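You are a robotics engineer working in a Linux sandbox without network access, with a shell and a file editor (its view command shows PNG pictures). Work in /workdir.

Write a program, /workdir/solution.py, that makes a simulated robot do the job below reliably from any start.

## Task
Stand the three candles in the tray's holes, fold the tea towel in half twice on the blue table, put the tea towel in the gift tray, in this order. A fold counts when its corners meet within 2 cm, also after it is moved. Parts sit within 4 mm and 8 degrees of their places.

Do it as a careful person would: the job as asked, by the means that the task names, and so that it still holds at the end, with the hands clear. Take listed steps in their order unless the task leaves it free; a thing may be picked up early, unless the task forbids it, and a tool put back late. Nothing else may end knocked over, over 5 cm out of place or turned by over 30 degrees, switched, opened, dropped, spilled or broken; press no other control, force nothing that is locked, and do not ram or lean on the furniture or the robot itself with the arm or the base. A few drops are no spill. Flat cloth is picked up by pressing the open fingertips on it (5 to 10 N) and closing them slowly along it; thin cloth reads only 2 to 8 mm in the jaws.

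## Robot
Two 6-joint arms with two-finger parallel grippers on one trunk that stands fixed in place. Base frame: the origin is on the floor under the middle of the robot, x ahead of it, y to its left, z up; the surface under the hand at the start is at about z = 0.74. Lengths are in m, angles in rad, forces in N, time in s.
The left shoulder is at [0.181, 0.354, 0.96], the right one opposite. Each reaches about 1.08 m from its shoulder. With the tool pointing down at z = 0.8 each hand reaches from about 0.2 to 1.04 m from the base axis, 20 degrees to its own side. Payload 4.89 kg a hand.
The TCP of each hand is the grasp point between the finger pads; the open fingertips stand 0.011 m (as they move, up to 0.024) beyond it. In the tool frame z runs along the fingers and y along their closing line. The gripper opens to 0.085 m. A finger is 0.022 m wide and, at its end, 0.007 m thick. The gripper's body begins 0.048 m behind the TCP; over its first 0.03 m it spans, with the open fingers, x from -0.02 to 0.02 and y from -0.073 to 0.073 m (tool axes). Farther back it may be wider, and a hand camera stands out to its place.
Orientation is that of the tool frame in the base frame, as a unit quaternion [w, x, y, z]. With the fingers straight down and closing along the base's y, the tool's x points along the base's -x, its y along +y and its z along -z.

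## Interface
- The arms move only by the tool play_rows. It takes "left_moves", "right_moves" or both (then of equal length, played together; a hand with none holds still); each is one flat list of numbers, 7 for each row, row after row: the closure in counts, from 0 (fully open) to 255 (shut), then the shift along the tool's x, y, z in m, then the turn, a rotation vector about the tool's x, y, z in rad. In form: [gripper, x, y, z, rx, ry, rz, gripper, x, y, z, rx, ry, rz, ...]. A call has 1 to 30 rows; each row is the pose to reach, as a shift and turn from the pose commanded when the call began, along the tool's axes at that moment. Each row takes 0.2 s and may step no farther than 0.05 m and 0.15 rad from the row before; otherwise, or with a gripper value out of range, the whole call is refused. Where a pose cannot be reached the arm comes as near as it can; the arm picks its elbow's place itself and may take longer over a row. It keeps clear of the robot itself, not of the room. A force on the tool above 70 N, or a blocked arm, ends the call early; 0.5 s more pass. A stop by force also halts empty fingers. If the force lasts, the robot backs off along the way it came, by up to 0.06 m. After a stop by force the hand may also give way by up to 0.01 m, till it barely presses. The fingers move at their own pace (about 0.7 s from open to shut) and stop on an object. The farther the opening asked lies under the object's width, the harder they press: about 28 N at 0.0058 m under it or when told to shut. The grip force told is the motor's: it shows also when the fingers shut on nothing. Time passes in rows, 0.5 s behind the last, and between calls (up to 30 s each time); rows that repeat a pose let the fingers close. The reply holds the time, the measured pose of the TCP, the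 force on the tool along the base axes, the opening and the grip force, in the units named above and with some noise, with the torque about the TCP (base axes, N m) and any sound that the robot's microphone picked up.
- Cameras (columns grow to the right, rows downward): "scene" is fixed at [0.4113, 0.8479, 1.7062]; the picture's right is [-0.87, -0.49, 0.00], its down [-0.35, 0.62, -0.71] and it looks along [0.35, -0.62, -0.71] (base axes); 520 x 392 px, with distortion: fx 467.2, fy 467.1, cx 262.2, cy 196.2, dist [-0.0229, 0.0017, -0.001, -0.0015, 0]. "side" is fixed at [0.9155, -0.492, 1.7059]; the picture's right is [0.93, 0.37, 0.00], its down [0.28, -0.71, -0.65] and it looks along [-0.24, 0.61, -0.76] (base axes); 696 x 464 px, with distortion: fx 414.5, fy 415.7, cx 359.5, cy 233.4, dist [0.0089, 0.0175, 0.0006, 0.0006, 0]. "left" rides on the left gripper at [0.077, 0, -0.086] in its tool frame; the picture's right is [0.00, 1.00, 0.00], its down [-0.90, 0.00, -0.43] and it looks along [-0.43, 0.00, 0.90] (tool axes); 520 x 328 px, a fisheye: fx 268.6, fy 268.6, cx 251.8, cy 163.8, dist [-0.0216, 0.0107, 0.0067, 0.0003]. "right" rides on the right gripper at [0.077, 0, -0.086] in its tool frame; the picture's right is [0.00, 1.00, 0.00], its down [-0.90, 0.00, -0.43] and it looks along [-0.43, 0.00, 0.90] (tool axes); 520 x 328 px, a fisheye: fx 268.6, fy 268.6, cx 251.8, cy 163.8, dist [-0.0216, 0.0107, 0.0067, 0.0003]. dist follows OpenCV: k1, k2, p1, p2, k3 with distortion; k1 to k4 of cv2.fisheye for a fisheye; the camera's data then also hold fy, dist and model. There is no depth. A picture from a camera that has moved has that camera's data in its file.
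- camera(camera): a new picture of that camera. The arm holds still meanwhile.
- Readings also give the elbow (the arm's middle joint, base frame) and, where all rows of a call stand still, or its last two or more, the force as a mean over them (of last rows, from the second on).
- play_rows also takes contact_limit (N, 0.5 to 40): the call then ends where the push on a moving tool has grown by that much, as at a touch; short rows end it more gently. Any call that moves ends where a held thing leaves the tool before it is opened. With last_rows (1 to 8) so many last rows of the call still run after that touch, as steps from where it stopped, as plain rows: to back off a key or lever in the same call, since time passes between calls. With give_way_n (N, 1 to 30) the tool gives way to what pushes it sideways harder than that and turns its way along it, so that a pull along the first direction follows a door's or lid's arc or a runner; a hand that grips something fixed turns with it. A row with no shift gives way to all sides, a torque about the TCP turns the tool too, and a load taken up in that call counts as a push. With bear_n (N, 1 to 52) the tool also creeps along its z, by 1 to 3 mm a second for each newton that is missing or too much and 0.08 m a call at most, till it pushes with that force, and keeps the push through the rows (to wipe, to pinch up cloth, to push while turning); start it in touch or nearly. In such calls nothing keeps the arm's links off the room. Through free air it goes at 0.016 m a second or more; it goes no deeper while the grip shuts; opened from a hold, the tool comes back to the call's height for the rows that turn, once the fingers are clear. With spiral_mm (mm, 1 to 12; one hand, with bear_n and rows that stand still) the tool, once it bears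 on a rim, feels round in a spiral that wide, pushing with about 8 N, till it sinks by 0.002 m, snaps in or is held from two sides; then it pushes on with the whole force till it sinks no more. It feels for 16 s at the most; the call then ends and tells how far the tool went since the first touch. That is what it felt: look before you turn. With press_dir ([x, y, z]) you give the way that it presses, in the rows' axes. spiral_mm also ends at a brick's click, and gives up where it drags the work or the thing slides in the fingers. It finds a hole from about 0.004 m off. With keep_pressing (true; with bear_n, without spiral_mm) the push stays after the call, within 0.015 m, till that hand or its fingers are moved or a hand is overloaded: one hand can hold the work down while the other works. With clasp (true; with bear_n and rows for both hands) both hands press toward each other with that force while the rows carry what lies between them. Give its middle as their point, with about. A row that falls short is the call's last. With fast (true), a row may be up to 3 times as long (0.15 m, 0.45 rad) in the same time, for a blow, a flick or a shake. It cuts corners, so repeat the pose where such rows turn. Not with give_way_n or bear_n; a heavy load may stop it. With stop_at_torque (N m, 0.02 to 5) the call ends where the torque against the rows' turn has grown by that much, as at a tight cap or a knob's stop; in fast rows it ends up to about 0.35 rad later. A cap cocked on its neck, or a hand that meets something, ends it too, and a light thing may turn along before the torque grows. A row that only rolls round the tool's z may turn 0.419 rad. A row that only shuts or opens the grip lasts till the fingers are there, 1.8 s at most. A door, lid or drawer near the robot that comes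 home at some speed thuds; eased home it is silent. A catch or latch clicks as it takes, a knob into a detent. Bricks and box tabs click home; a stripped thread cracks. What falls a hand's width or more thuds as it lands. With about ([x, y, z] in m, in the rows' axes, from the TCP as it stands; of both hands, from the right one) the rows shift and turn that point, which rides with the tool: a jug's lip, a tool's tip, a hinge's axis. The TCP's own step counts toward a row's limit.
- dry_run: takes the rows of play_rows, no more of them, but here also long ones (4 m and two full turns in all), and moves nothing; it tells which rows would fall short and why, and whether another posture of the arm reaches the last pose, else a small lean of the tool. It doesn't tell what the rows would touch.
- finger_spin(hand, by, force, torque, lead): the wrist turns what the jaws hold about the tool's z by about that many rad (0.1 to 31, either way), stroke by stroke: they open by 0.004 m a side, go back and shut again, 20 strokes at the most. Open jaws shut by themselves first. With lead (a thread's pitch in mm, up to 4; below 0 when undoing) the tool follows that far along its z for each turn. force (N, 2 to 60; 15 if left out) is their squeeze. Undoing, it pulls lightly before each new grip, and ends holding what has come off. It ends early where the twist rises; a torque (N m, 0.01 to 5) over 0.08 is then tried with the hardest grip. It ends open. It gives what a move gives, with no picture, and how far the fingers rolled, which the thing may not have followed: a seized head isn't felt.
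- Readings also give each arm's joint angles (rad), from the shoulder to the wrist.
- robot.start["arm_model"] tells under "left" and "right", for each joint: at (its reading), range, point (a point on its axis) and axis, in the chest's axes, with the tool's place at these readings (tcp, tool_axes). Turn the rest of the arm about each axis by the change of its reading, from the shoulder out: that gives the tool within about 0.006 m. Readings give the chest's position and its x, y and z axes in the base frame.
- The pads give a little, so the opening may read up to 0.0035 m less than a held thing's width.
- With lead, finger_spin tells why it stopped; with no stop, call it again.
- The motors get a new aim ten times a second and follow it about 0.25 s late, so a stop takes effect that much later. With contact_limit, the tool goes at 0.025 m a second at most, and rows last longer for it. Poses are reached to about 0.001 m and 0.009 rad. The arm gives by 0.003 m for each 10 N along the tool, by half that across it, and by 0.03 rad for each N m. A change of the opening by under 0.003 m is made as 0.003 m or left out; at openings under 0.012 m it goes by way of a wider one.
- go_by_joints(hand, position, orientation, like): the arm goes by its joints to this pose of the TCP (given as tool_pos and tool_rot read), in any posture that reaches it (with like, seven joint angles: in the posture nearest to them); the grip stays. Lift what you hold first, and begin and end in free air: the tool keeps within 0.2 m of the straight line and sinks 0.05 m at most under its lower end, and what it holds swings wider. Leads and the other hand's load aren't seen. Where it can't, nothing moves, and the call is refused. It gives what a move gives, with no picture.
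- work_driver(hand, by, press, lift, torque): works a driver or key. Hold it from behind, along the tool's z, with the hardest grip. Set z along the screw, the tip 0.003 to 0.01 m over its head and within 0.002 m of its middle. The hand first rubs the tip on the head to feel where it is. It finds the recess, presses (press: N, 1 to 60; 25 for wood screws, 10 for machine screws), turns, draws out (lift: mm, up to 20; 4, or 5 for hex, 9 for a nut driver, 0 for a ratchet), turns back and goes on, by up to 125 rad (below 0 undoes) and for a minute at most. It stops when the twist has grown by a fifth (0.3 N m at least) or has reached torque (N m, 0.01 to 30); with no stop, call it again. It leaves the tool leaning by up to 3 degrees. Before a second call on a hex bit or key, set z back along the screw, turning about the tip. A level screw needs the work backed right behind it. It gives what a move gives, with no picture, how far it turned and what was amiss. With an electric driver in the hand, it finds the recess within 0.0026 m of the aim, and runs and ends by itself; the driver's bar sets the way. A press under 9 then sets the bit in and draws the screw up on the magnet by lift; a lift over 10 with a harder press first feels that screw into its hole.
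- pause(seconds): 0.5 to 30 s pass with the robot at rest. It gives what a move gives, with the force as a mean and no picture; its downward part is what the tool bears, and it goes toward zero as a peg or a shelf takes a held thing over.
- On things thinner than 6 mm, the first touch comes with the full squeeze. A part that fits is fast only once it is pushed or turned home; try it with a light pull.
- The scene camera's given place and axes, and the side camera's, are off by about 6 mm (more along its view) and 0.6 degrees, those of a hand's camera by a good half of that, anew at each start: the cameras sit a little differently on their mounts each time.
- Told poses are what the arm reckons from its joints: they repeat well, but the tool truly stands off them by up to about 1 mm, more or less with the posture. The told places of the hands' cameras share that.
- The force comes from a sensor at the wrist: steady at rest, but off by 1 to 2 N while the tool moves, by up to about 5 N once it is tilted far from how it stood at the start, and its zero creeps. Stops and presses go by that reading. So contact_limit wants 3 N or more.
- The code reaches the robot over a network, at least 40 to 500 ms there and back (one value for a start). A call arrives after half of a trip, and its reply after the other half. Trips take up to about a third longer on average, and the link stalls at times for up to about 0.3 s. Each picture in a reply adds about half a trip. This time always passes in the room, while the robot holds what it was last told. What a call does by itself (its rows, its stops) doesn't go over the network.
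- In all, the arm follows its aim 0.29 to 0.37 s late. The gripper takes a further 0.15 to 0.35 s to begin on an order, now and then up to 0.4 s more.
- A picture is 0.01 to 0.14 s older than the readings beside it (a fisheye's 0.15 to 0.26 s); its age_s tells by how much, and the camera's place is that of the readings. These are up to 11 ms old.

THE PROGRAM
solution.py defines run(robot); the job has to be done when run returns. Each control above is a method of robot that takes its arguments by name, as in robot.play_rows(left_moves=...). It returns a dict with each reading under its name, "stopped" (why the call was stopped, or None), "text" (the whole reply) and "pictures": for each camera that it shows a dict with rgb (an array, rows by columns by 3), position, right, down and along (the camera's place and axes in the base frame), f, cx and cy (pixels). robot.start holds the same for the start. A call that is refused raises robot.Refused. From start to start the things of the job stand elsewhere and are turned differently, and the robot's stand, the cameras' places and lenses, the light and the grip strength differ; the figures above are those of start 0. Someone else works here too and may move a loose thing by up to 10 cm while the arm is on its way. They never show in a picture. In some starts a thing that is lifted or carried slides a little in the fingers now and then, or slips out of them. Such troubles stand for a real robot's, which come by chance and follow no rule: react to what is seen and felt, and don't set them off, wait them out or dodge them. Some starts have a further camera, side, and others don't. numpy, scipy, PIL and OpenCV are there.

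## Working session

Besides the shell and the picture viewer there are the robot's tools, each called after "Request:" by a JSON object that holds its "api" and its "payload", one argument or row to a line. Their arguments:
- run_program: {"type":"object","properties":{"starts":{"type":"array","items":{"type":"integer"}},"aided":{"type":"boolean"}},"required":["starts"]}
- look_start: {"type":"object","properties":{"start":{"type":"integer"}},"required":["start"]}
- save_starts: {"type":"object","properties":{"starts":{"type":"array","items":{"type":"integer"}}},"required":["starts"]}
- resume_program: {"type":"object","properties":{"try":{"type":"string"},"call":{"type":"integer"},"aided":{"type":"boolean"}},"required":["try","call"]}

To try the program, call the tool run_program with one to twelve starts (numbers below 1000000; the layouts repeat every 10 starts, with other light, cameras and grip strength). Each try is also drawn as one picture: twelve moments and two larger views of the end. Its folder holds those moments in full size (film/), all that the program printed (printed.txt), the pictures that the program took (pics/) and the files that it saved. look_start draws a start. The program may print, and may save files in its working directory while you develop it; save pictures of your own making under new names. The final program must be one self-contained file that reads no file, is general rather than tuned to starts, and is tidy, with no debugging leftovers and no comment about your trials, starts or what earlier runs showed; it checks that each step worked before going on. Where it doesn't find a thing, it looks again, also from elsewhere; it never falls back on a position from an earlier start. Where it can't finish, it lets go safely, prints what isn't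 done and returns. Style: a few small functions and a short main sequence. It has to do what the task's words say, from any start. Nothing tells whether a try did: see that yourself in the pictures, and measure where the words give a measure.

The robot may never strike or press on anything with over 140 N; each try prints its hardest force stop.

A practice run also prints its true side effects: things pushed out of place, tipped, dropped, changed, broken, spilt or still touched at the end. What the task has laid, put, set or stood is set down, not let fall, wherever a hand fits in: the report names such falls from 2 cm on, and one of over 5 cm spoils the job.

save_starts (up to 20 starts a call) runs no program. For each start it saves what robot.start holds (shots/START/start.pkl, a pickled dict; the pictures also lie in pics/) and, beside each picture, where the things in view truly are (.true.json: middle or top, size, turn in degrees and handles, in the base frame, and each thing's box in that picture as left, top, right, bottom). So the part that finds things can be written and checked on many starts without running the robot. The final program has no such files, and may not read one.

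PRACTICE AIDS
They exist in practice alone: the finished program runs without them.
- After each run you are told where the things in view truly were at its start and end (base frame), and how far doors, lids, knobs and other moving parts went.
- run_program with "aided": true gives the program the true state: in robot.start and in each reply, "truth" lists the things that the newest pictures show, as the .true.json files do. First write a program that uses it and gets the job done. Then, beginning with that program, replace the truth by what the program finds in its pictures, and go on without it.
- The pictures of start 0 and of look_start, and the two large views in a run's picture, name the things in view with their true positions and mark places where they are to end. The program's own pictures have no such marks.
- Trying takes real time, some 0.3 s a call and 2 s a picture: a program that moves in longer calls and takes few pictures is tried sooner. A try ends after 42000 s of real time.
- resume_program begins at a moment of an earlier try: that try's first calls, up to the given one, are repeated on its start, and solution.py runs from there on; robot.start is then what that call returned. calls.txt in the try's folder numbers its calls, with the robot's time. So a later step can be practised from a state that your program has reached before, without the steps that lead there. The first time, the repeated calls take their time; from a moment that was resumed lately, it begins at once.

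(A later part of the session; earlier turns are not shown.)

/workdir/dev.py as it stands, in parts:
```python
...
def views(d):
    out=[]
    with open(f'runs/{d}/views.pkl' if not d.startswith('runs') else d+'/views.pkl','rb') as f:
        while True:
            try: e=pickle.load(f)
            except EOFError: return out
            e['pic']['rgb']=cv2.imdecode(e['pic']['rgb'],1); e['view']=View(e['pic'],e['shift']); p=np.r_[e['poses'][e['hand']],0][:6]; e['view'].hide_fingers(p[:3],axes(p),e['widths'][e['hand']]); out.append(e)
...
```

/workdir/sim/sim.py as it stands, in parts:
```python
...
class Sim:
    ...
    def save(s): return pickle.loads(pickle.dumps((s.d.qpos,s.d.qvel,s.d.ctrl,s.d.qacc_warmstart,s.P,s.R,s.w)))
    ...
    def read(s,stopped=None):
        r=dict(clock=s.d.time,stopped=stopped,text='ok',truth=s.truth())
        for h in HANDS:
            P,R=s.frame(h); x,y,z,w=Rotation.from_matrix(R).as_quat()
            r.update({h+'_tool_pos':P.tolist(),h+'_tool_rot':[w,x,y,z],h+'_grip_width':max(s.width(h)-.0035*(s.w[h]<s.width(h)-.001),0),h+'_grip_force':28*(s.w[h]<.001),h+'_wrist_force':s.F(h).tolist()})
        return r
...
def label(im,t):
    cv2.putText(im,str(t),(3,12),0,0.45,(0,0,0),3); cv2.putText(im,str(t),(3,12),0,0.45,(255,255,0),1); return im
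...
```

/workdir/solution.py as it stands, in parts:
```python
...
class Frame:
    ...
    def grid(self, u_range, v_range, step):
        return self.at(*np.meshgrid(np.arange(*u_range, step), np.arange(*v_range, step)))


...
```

View /workdir/pics/m1.png

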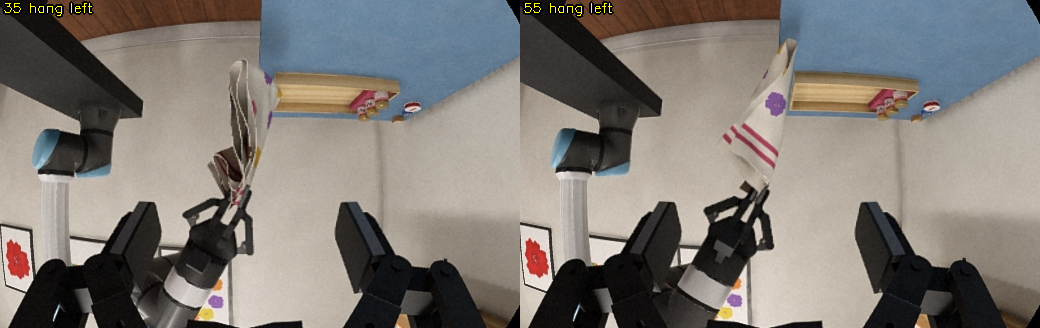

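```bash
cd /workdir; python3 - <<'E'
from PIL import Image
fs=['runs/039_start180/film/09_463s.png','runs/039_start184/film/07_339s.png','runs/039_start189/film/07_347s.png','runs/039_start191/film/08_355s.png']
ims=[Image.open(f).convert('RGB') for f in fs]; print([i.size for i in ims])
w,h=ims[0].size; M=Image.new('RGB',(2*w,2*h))
for k,i in enumerate(ims): M.paste(i,((k%2)*w,(k//2)*h))
M.save('pics/m.png')
E
grep -nE 'UP_WAY|DOWN_WAY|TAKE_WAY|OVERHANG' src_030/fold2.py | head; sed -n 1,32p src_030/fold2.py; grep -h TAKEN runs/030_start120/log.txt; grep -h -A1 '== slid' runs/039_start*/log.txt | grep -c . ; grep -h 'nipped' runs/039_start*/log.txt | grep -v ' l:' | cut -c1-140
```

```text
[(640, 400), (640, 400), (640, 400), (640, 400)]
5:OVERHANG = 0.032  # how far the packet juts out beyond the brink to be taken
10:TAKE_WAY = [(-0.06, 0.13, 0.4), (-0.07, -0.001, 0.9), (-0.004, -0.001, 0.9)]
11:UP_WAY = [(0, 0.03, 0.9), (0.08, 0.2, 0.9), (0.08, 0.31, 0.7)]
12:DOWN_WAY = [(-0.3, 0.31, 0.5), (-0.41, 0.31, 0.5), (-0.41, 0.225, 0.5), (-0.3, 0.19, 0.3), (-0.2, 0.11, 0.1), (-0.12, 0.04, 0),
31:        poses = [(leaning(brink, 0, v, height, lean), lean) for v, height, lean in FOLD_WAY + TAKE_WAY]
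104:    end = pose_at((*brink.at(0, 0.135 - OVERHANG), arms.aim["right"][2]), yaw)
111:    go(arms, {"right": leaning(brink, u, *TAKE_WAY[0])})
112:    follow(arms, brink, TAKE_WAY[1:], u, 0.2)
120:    follow(arms, brink, UP_WAY, u)
121:    follow(arms, tray, DOWN_WAY, u)


PACKET_LENGTH, PACKET_WIDTH = TOWEL_LENGTH / 2, TOWEL_WIDTH / 2
SETBACK = 0.005  # the upper half is folded this much short: it creeps forward when the packet is turned over
OVERHANG = 0.032  # how far the packet juts out beyond the brink to be taken

# Ways of the right hand's fingertips: v, height and lean towards v; in the brink's frame, the last two in the tray's.
FOLD_WAY = [(0.05, 0.28, -0.6), (-0.06, 0.29, -1.1), (-0.06, 0.028, -1.1), (0.02, 0.028, -1.1), (0.1, 0.028, -1.1),
            (0.205, 0.028, -0.55), (0.255, 0.008, -0.3)]
TAKE_WAY = [(-0.06, 0.13, 0.4), (-0.07, -0.001, 0.9), (-0.004, -0.001, 0.9)]
UP_WAY = [(0, 0.03, 0.9), (0.08, 0.2, 0.9), (0.08, 0.31, 0.7)]
DOWN_WAY = [(-0.3, 0.31, 0.5), (-0.41, 0.31, 0.5), (-0.41, 0.225, 0.5), (-0.3, 0.19, 0.3), (-0.2, 0.11, 0.1), (-0.12, 0.04, 0),
            (-0.095, 0.017, -0.1)]
OFF_WAY = [(-0.085, 0.03, -0.05), (-0.085, 0.1, 0)]


def leaning(frame, u, v, height, lean):
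    """The right hand's shut fingertips at this place, closing along v and pointing along it as the arm allows."""
    leans = sorted(np.arange(-22, 23) / 20, key=lambda other: abs(other - lean))
    poses = [tip_pose(frame.at(u, v), height, frame.yaw - np.pi / 2, 0, other) for other in leans]
    return next((pose for pose in poses if spare_reach("right", pose) > 0.01), poses[0])


def follow(arms, frame, way, u=0.0, speed=0.15):
    arms.move({"right": [leaning(frame, u, *point) for point in way]}, speed, cloth=True)


def find_brink(scene):
    """A frame on the table's near edge, at the free place where the right hand leans best."""
    def cost(brink):
        poses = [(leaning(brink, 0, v, height, lean), lean) for v, height, lean in FOLD_WAY + TAKE_WAY]
        return sum(abs(pose[5] - lean) + 3 * (spare_reach("right", pose) < 0.01) for pose, lean in poses)
#212 [3855s clk 525.6] TAKEN 0.016 r:[ 0.614  0.064  0.758 -1.563  0.007  0.889] w=0.0064 F=[-5.2 -1.8 -1.3]
47
#201 [3639s clk 453.0] nipped 41N r:[ 0.614  0.111  0.766  1.565  0.009 -0.901] w=0.0044 F=[ 1.5 -0.9  0. ]
#247 [5541s clk 669.3] nipped 11N r:[ 0.586 -0.211  0.764  0.784  0.005 -0.899] w=0.0048 F=[ 4.2 -0.4  1.3]
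#227 [4816s clk 579.5] nipped 22N r:[ 0.566  0.008  0.765  1.566  0.007 -0.903] w=0.0046 F=[-2.2 -1.2  2.7]
#293 [4338s clk 587.4] nipped 43N r:[ 0.564  0.071  0.765  1.563  0.004 -0.905] w=0.0024 F=[ 0.9 -0.8  1.6]
#154 [2322s clk 335.8] nipped 30N r:[ 0.666  0.006  0.766  1.573  0.008 -0.905] w=0.0046 F=[-0.1  2.8  3.4]
#305 [5752s clk 694.7] nipped 30N r:[ 0.665  0.006  0.766  1.576  0.002 -0.899] w=0.0046 F=[0.2 2.4 3.3]
#273 [5556s clk 642.0] nipped 35N r:[ 0.566  0.013  0.766  1.564  0.008 -0.897] w=0.0044 F=[-0.4  0.5  3. ]
#218 [3798s clk 457.1] nipped 33N r:[ 0.565 -0.008  0.766  1.577  0.    -0.911] w=0.0044 F=[ 0.8 -0.6  2.9]
#363 [6881s clk 809.8] nipped 33N r:[ 0.566 -0.009  0.765  1.575  0.004 -0.905] w=0.0044 F=[1.5 0.8 2.8]
#162 [2615s clk 325.9] nipped 22N r:[ 0.616 -0.016  0.765  1.577 -0.003 -0.901] w=0.0045 F=[2.  1.6 2.8]
#343 [6687s clk 777.6] nipped 21N r:[ 0.616 -0.016  0.765  1.565  0.009 -0.901] w=0.0045 F=[2.9 0.8 3.5]
#250 [4578s clk 582.6] nipped 25N r:[ 0.616  0.066  0.764  1.571  0.    -0.902] w=0.0044 F=[0.8 0.4 0.8]
#166 [2662s clk 347.3] nipped 4N r:[ 0.564  0.068  0.765  1.57  -0.001 -0.903] w=0.0056 F=[1.4 1.2 3.4]
#327 [6493s clk 759.8] nipped 39N r:[ 0.564  0.068  0.765  1.565  0.006 -0.898] w=0.0040 F=[ 2.  -0.2  5. ]
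#164 [2559s clk 351.9] nipped 21N r:[ 0.585 -0.212  0.764  0.78  -0.001 -0.901] w=0.0045 F=[ 0.5 -1.4 -0.8]
#227 [4765s clk 550.0] nipped 31N r:[ 0.594 -0.203  0.766  0.787 -0.003 -0.904] w=0.0043 F=[ 2.5 -2.2  5.1]
```

View /workdir/pics/m.png

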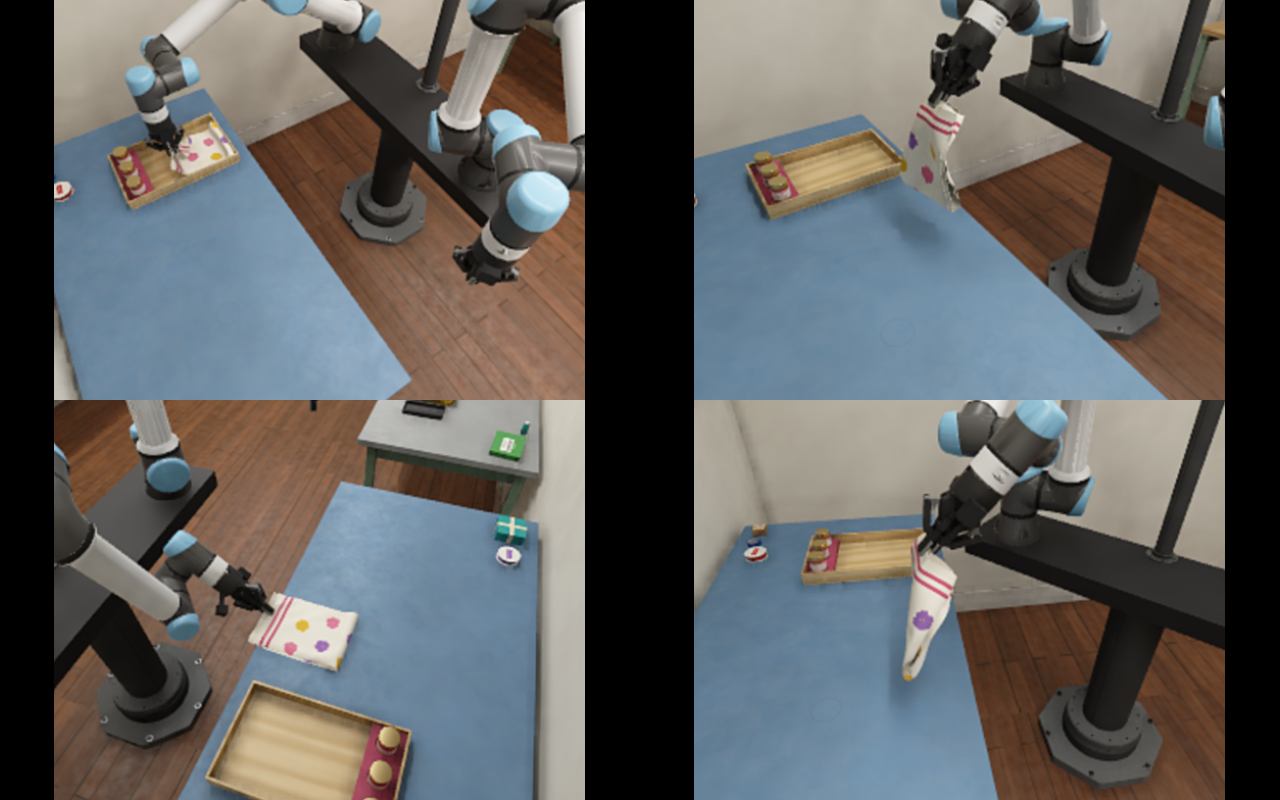

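```bash
cd /workdir; for r in 023 025 026 027 028 029; do echo "=== $r"; d=$(ls -d runs/${r}_*); grep -E 'regrip|TAKEN|taken|hang|tray|held|slid' $d/log.txt | sed -E 's/\[[0-9]+s clk/[/' | cut -c1-190; done; for r in 027 028 029; do echo "=== $r"; d=$(ls -d runs/${r}_*); sed -n '/^def run(robot)/,$p' $d/solution.py | tail -32 | cut -c1-220; done
```

```text
=== 023
#20 [ 318.6] == slid: [[95, -14, 0], [82, -20, 8], [82, -27, 6], [87, -23, 0]] open 0.26 top 0.757 pairs [7, 9, 10, 12, 16, 19]
#22 [ 327.0] regripped 0 r:[ 0.567 -0.12   0.763 -1.574 -0.003  0.9  ] w=0.0043 F=[-0.4 -0.2  0.3]
#24 [ 330.3] == hang: [[9, 70, 292], [80, 122, 320], [79, 114, 325], [27, 93, 299]] open 0.09 top 1.076 pairs [9, 30, 62, 64, 89, 92]
#28 [ 338.5] == tray 0: [[62, -311, 6], [81, -306, 38], [75, -321, 25], [76, -300, 10]] open 0.23 top 0.789 pairs [18, 21, 25, 26, 29, 38]
#42 [ 369.4] == slid: [[18, -7, 0], [86, -16, 15], [80, -21, -1], [71, 12, 0]] open 0.24 top 0.769 pairs [18, 34, 35, 56, 64, 70]
#44 [ 387.1] regripped 0.03 r:[ 0.564 -0.09   0.759 -1.556  0.015  0.894] w=0.0071 F=[-2.9 -0.9  0. ]
#46 [ 390.5] == hang: [[12, 124, 321], [85, 125, 329], [82, 121, 328], [68, 120, 294]] open 0.09 top 1.079 pairs [5, 37, 39, 62, 70, 73]
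#50 [ 398.5] == tray 0.03: [[-11, -302, 18], [87, -308, 38], [84, -313, 37], [56, -296, 5]] open 0.24 top 0.787 pairs [6, 46, 47, 69, 98, 100]
#64 [ 427.6] == slid: [[-7, -17, 0], [90, -17, 4], [87, -22, -3], [62, 13, 0]] open 0.25 top 0.765 pairs [9, 41, 43, 75, 94, 97]
#66 [ 436.7] regripped 0.015 r:[ 0.566 -0.105  0.763 -1.574 -0.006  0.899] w=0.0052 F=[-0.2 -0.8  0.9]
#68 [ 440.1] == hang: [[-5, 135, 317], [91, 125, 321], [88, 119, 321], [73, 135, 291]] open 0.1 top 1.077 pairs [7, 36, 37, 82, 94, 97]
#72 [ 448.1] == tray last: [[-7, -301, 31], [90, -307, 38], [87, -313, 38], [65, -290, 10]] open 0.23 top 0.79 pairs [7, 41, 42, 76, 95, 97]
#76 [ 456.5] == tray: [[-6, -326, 5], [90, -329, 8], [86, -334, 5], [63, -298, 5]] open 0.24 top 0.772 pairs [7, 41, 43, 74, 92, 96]
=== 025
#21 [ 325.0] == slid: [[83, -17, 0], [86, -11, 6], [84, -23, 4], [76, -20, 1]] open 0.27 top 0.764 pairs [7, 8, 9, 9, 12, 14]
#24 [ 334.2] TAKEN 0.055 r:[ 0.566 -0.143  0.763 -1.569  0.004  0.911] w=0.0043 F=[ 0.2 -0.4  0.6]
#27 [ 342.1] == hang: [[45, 7, 313], [48, 9, 308], [45, 13, 318], [38, 11, 318]] open 0.07 top 1.059 pairs [6, 7, 8, 9, 11, 14]
#37 [ 367.4] == slid: [[73, -29, -2], [81, -16, 5], [75, -32, 4], [69, -31, -2]] open 0.24 top 0.764 pairs [4, 7, 9, 17, 17, 20]
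#40 [ 375.9] TAKEN 0.055 r:[ 0.567 -0.143  0.764 -1.571  0.     0.907] w=0.0041 F=[-1.  -0.3  1.2]
#43 [ 383.9] == hang: [[37, 126, 324], [45, 134, 323], [40, 122, 330], [34, 123, 328]] open 0.09 top 1.071 pairs [6, 6, 8, 11, 15, 16]
#53 [ 408.3] == slid: [[79, -24, 0], [89, -8, 4], [84, -24, 5], [76, -25, 1]] open 0.23 top 0.77 pairs [3, 7, 9, 17, 19, 22]
#58 [ 422.5] TAKEN 0.055 r:[ 0.567 -0.142  0.765 -1.579 -0.01   0.911] w=0.0043 F=[-0.2 -0.5  1.8]
#61 [ 430.4] == hang: [[43, 10, 316], [53, 8, 305], [48, 13, 316], [41, 13, 318]] open 0.07 top 1.059 pairs [4, 6, 7, 13, 15, 18]
#66 [ 448.9] == tray E3: [[80, -315, 5], [91, -297, 10], [85, -314, 10], [78, -315, 7]] open 0.22 top 0.804 pairs [3, 7, 8, 18, 22, 22]
=== 026
#21 [ 320.0] == slid: [[87, -23, 0], [86, -18, 6], [84, -28, 5], [83, -24, 1]] open 0.25 top 0.755 pairs [4, 6, 8, 8, 8, 10]
#24 [ 328.0] TAKEN 0.055 r:[ 0.566 -0.143  0.764 -1.566  0.004  0.906] w=0.0043 F=[-0.1 -0.5  1.6]
#35 [ 357.6] == slid: [[-105, -1, 7], [-114, -3, 0], [-112, -8, 3], [-106, -8, 5]] open 0.26 top 0.773 pairs [6, 6, 7, 11, 11, 12]
#38 [ 376.2] TAKEN -0.055 r:[ 0.566 -0.253  0.762 -1.575 -0.002  0.905] w=0.0069 F=[ 0.1 -0.6  0.6]
#49 [ 407.5] == slid: [[-149, 119, 0], [-137, 29, 0], [-139, 14, 5], [-149, 125, 1]] open 0.22 top 0.781 pairs [6, 16, 91, 97, 106, 112]
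#54 [ 420.1] TAKEN 0.055 r:[ 0.566 -0.143  0.761 -1.57   0.005  0.894] w=0.0000 F=[-0.7 -0.7  0. ]
#60 [ 437.6] == tray E5: [[118, -246, 0], [130, -336, 0], [129, -351, 5], [118, -240, 1]] open 0.22 top 0.781 pairs [6, 16, 91, 97, 106, 112]
=== 027
#21 [ 320.5] == slid: [[71, -26, 0], [87, -17, 6], [80, -28, 4], [77, -25, 0]] open 0.25 top 0.766 pairs [6, 6, 10, 13, 14, 19]
#24 [ 328.2] TAKEN 0.035 r:[ 0.567 -0.162  0.764 -1.567  0.005  0.908] w=0.0043 F=[-0.  -0.5  0.8]
#27 [ 335.6] == hang 0.035: [[42, -55, 322], [59, -42, 325], [52, -53, 329], [46, -57, 322]] open 0.09 top 1.072 pairs [4, 10, 12, 14, 20, 22]
#29 [ 341.7] == hang laid E7: [[61, 261, 33], [78, 297, 26], [78, 275, 37], [70, 264, 33]] open 0.24 top 0.778 pairs [9, 14, 22, 25, 35, 40]
#32 [ 350.8] == hang laid E5: [[63, 261, 33], [80, 297, 25], [80, 277, 36], [72, 265, 32]] open 0.24 top 0.778 pairs [10, 15, 23, 24, 34, 41]
#35 [ 359.6] == hang laid E1: [[61, 263, 33], [79, 299, 26], [79, 280, 37], [70, 266, 33]] open 0.24 top 0.779 pairs [9, 17, 22, 25, 35, 41]
#44 [ 382.6] == slid: [[-108, 38, 18], [-131, 52, 0], [-128, 43, 3], [-118, 35, 7]] open 0.26 top 0.774 pairs [10, 13, 15, 23, 25, 32]
#47 [ 400.0] TAKEN -0.030 r:[ 0.566 -0.227  0.762 -1.583 -0.009  0.901] w=0.0036 F=[-1.1 -0.2  1.1]
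#50 [ 408.3] == hang -0.030: [[-52, 193, 1], [4, -104, 243], [-42, -99, 253], [-28, 207, 4]] open 0.19 top 1.068 pairs [28, 47, 386, 387, 394, 395]
#52 [ 413.4] == hang laid E1: [[-56, 194, 0], [-66, 175, 8], [-130, 242, 0], [-31, 210, 0]] open 0.26 top 0.793 pairs [23, 30, 50, 88, 93, 104]
#55 [ 422.8] == hang laid E7: [[-61, 195, 0], [-27, 76, 25], [-126, 243, 0], [-38, 212, 0]] open 0.22 top 0.797 pairs [29, 81, 93, 126, 139, 196]
=== 028
#21 [ 320.5] == slid: [[81, -27, -2], [83, -19, 7], [81, -28, 5], [80, -26, 0]] open 0.26 top 0.755 pairs [2, 5, 7, 9, 10, 12]
#24 [ 329.8] TAKEN 0.019 r:[ 0.566 -0.178  0.763 -1.567  0.002  0.905] w=0.0043 F=[ 0.  -0.4  0.9]
#27 [ 337.6] == hang 0.019: [[52, -75, 325], [69, -43, 327], [65, -50, 334], [64, -50, 322]] open 0.07 top 1.075 pairs [10, 11, 12, 28, 30, 36]
#29 [ 343.6] == hang laid E7: [[66, 266, 45], [76, 301, 24], [74, 293, 38], [74, 289, 35]] open 0.25 top 0.786 pairs [5, 16, 16, 26, 29, 42]
#32 [ 352.7] == hang laid E5: [[74, 273, 45], [75, 305, 21], [73, 298, 39], [74, 294, 36]] open 0.24 top 0.786 pairs [5, 19, 19, 23, 26, 40]
#35 [ 361.6] == hang laid E1: [[78, 288, 36], [77, 303, 22], [76, 294, 38], [76, 291, 36]] open 0.24 top 0.779 pairs [4, 4, 7, 18, 18, 21]
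#44 [ 384.3] == slid: [[-119, 15, 7], [-136, 20, 0], [-135, 13, 2], [-130, 11, 3]] open 0.26 top 0.761 pairs [5, 7, 11, 12, 17, 19]
#47 [ 392.1] TAKEN -0.046 r:[ 0.568 -0.243  0.764 -1.564  0.008  0.912] w=0.0043 F=[-0.4 -0.4  0.8]
#50 [ 400.3] == hang -0.046: [[-88, -25, 308], [-18, -82, 268], [-69, -83, 293], [-71, -58, 284]] open 0.08 top 1.077 pairs [27, 44, 57, 60, 63, 99]
#52 [ 405.3] == hang laid E1: [[-113, 288, 0], [-133, 265, 11], [-128, 281, 11], [-122, 285, 7]] open 0.25 top 0.784 pairs [8, 12, 17, 20, 23, 32]
#55 [ 414.7] == hang laid E7: [[-114, 301, 5], [-135, 272, 8], [-129, 293, 11], [-122, 294, 10]] open 0.25 top 0.791 pairs [7, 12, 18, 22, 26, 36]
=== 029
#21 [ 322.1] == slid: [[81, -24, 0], [86, -17, 7], [83, -26, 5], [81, -23, 1]] open 0.26 top 0.754 pairs [1, 5, 6, 10, 10, 11]
#24 [ 329.8] TAKEN 0.045 r:[ 0.567 -0.153  0.764 -1.572 -0.002  0.906] w=0.0041 F=[-0.6 -0.6  0.2]
#28 [ 342.6] == hang laid 0.045: [[70, -110, 33], [82, -81, 29], [81, -93, 37], [79, -101, 36]] open 0.24 top 0.778 pairs [8, 13, 14, 21, 21, 32]
#31 [ 346.3] == hang half 0.045: [[4, -93, 60], [24, -61, 34], [24, -63, 41], [24, -67, 43]] open 0.25 top 0.801 pairs [4, 7, 11, 37, 41, 46]
=== 027
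        brink = find_brink(scene)
        first = 0.005 + 0.035 * os.urandom(1)[0] / 255
        arms.log(f"first {first} {time.ctime()}")
        side = fold_across(arms, Frame(*p["edge"]), 0.174, brink)
        return trials(arms, scene, brink, [(first, ["E7", "E5", "E1"]), (0.065 - first, ["E1", "E7"])])
    arms = Arms(robot)
    rng = np.random.default_rng(int(abs(robot.start["pictures"]["scene"]["position"][0]) * 1e4))
    scene = find_scene(arms)
    arms.log(f"CANDLES {place_candles(arms, scene)}")
    brink, history, attempt = find_brink(scene), [[]], 0
    for n in range(30):
        if arms.readings["clock"] > 680:
            return
        with contextlib.suppress(Stuck):
            arms.tag = f"s{n}"
            cloth = see_towel(arms, scene, attempt)
            if not arms.thing("tea towel"):
                side_look(arms, "x")
            cloth.true = report(arms, f"s{n}")
            arms.log(f"share {cloth.share:.2f} corners {[round(float(k.likeness), 2) for k in cloth.corners]}")
            if poses := middle_grips(arms, scene, cloth):
                strip = see_strip(arms, scene, fold_lengthwise(arms, scene, poses))
                if strip and (side := fold_across(arms, *strip, brink)):
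                    plan = [(str(rng.choice(NAMES)), float(rng.choice([0.05, 0.063]))) for _ in range(4)]
                    trials(arms, scene, brink, side, plan, 660)
                history = [[]]
            else:
                history.append(open_out(arms, scene, cloth, history) if cloth.share > 0.05 else [])
                attempt += not history[-1]


NAMES = ["E1", "E5"]
=== 028
        brink = find_brink(scene)
        first = 0.005 + 0.035 * os.urandom(1)[0] / 255
        arms.log(f"first {first} {time.ctime()}")
        side = fold_across(arms, Frame(*p["edge"]), 0.174, brink)
        return trials(arms, scene, brink, [(first, ["E7", "E5", "E1"]), (0.065 - first, ["E1", "E7"])])
    arms = Arms(robot)
    rng = np.random.default_rng(int(abs(robot.start["pictures"]["scene"]["position"][0]) * 1e4))
    scene = find_scene(arms)
    arms.log(f"CANDLES {place_candles(arms, scene)}")
    brink, history, attempt = find_brink(scene), [[]], 0
    for n in range(30):
        if arms.readings["clock"] > 680:
            return
        with contextlib.suppress(Stuck):
            arms.tag = f"s{n}"
            cloth = see_towel(arms, scene, attempt)
            if not arms.thing("tea towel"):
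                side_look(arms, "x")
            cloth.true = report(arms, f"s{n}")
            arms.log(f"share {cloth.share:.2f} corners {[round(float(k.likeness), 2) for k in cloth.corners]}")
            if poses := middle_grips(arms, scene, cloth):
                strip = see_strip(arms, scene, fold_lengthwise(arms, scene, poses))
                if strip and (side := fold_across(arms, *strip, brink)):
                    plan = [(str(rng.choice(NAMES)), float(rng.choice([0.05, 0.063]))) for _ in range(4)]
                    trials(arms, scene, brink, side, plan, 660)
                history = [[]]
            else:
                history.append(open_out(arms, scene, cloth, history) if cloth.share > 0.05 else [])
                attempt += not history[-1]


NAMES = ["E1", "E5"]
=== 029
    if "SCENES" in globals():
        arms, scene, p = resumed(robot)
        brink = find_brink(scene)
        side = fold_across(arms, Frame(*p["edge"]), 0.174, brink)
        return trials(arms, scene, brink, [(0.045, False), (0.035, True)])
    arms = Arms(robot)
    rng = np.random.default_rng(int(abs(robot.start["pictures"]["scene"]["position"][0]) * 1e4))
    scene = find_scene(arms)
    arms.log(f"CANDLES {place_candles(arms, scene)}")
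    brink, history, attempt = find_brink(scene), [[]], 0
    for n in range(30):
        if arms.readings["clock"] > 680:
            return
        with contextlib.suppress(Stuck):
            arms.tag = f"s{n}"
            cloth = see_towel(arms, scene, attempt)
            if not arms.thing("tea towel"):
                side_look(arms, "x")
            cloth.true = report(arms, f"s{n}")
            arms.log(f"share {cloth.share:.2f} corners {[round(float(k.likeness), 2) for k in cloth.corners]}")
            if poses := middle_grips(arms, scene, cloth):
                strip = see_strip(arms, scene, fold_lengthwise(arms, scene, poses))
                if strip and (side := fold_across(arms, *strip, brink)):
                    plan = [(str(rng.choice(NAMES)), float(rng.choice([0.05, 0.063]))) for _ in range(4)]
                    trials(arms, scene, brink, side, plan, 660)
                history = [[]]
            else:
                history.append(open_out(arms, scene, cloth, history) if cloth.share > 0.05 else [])
                attempt += not history[-1]


NAMES = ["E1", "E5"]
```

```bash
cd /workdir; sed -n '/^def trials/,/^def run/p' runs/028_start76/solution.py | cut -c1-200; grep -n -A8 '^WAYS\|"E7"' runs/028_start76/solution.py | head -40 | cut -c1-220; python3 - <<'E'
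import sys,glob
exec(open('dev2.py').read())
ims=[]
for d in ['023_start76','027_start76','028_start76','029_start76']:
    for e in views(d):
        if re.match('hang|laid|done|down',e['tag'] or ''):
            ims.append(label(cv2.resize(np.clip(e['view'].rgb,0,255).astype(np.uint8)[::-1,::-1].copy(),None,fx=0.8,fy=0.8),f"{d[:3]} {e['call']} {e['tag']}"))
grid(ims,4)
E
```

```text
def trials(arms, scene, brink, plan):
    ahead, name = brink.deep, "fold"
    for n, (offset, names) in enumerate(plan):
        cloth, apart = inspect(arms, scene, brink, 0.1 + 0.06 * (n > 0), f"packet {name}")
        if apart > 0.045 or (n and len(cloth.points) * 4e-6 < 0.04):
            return
        tail, edge = packet_tail(cloth, ahead), true_brink(cloth.views[0], brink) if n == 0 else edge
        offset *= np.sign(tail.uv(cloth_truth(arms))[:, 0].mean())
        arms.log(f"!VARIANT {names} {offset}")
        slide_to_brink(arms, tail, edge)
        side_look(arms, "slid", edge)
        take_packet(arms, edge, offset)
        follow(arms, edge, UP, offset)
        berth = Frame(edge.at(0, 0.37), edge.deep)
        arms.move({"left": [view_pose("left", at_height(edge.at(0, 0.13), TABLE_Z + 0.08), 0.5, edge.yaw - np.pi / 2 + 0.3, 0.95, 0.15)]}, cloth=True)
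        snap(arms, f"hang {offset:.3f}", edge, "left")
        for k, name in enumerate(names):
            if k:
                follow(arms, berth, [(-0.15, 0.15, 0.5, 0.7), (-0.2, 0.3, 0.7, 0.3)], offset, 0.24)
            follow(arms, berth, [(v, h - 0.004, lean, share) for v, h, lean, share in WAYS[name][1]], offset)
            snap(arms, f"hang laid {name}", edge, "left")
        arms.grip({"right": 0.022})
        follow(arms, berth, OFF, offset, 0.1)
        ahead = -brink.deep
    inspect(arms, scene, brink, 0.16, f"packet {name}")


def run(robot):
1569:WAYS = {"E1": (UP, down_way(0.5, 0.5, 0.3, 0.1, 0, -0.1), OFF),
1570-        "E5": (UP, down_way(0.3, 0, -0.5, -0.5, -0.25, -0.1), OFF),
1571:        "E7": (UP, down_way(0.8, 0.9, 0.9, 0.8, 0.4, -0.1), OFF)}
1572-
1573-
1574-def inspect(arms, scene, frame, v, tag):
1575-    arms.tag = tag
1576-    cloth = see_packet(arms, scene, frame, v)
1577-    if not arms.thing("tea towel"):
1578-        side_look(arms, "x")
1579-    true = report(arms, tag, frame)
--
1620:        return trials(arms, scene, brink, [(first, ["E7", "E5", "E1"]), (0.065 - first, ["E1", "E7"])])
1621-    arms = Arms(robot)
1622-    rng = np.random.default_rng(int(abs(robot.start["pictures"]["scene"]["position"][0]) * 1e4))
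1623-    scene = find_scene(arms)
1624-    arms.log(f"CANDLES {place_candles(arms, scene)}")
1625-    brink, history, attempt = find_brink(scene), [[]], 0
1626-    for n in range(30):
1627-        if arms.readings["clock"] > 680:
1628-            return
```

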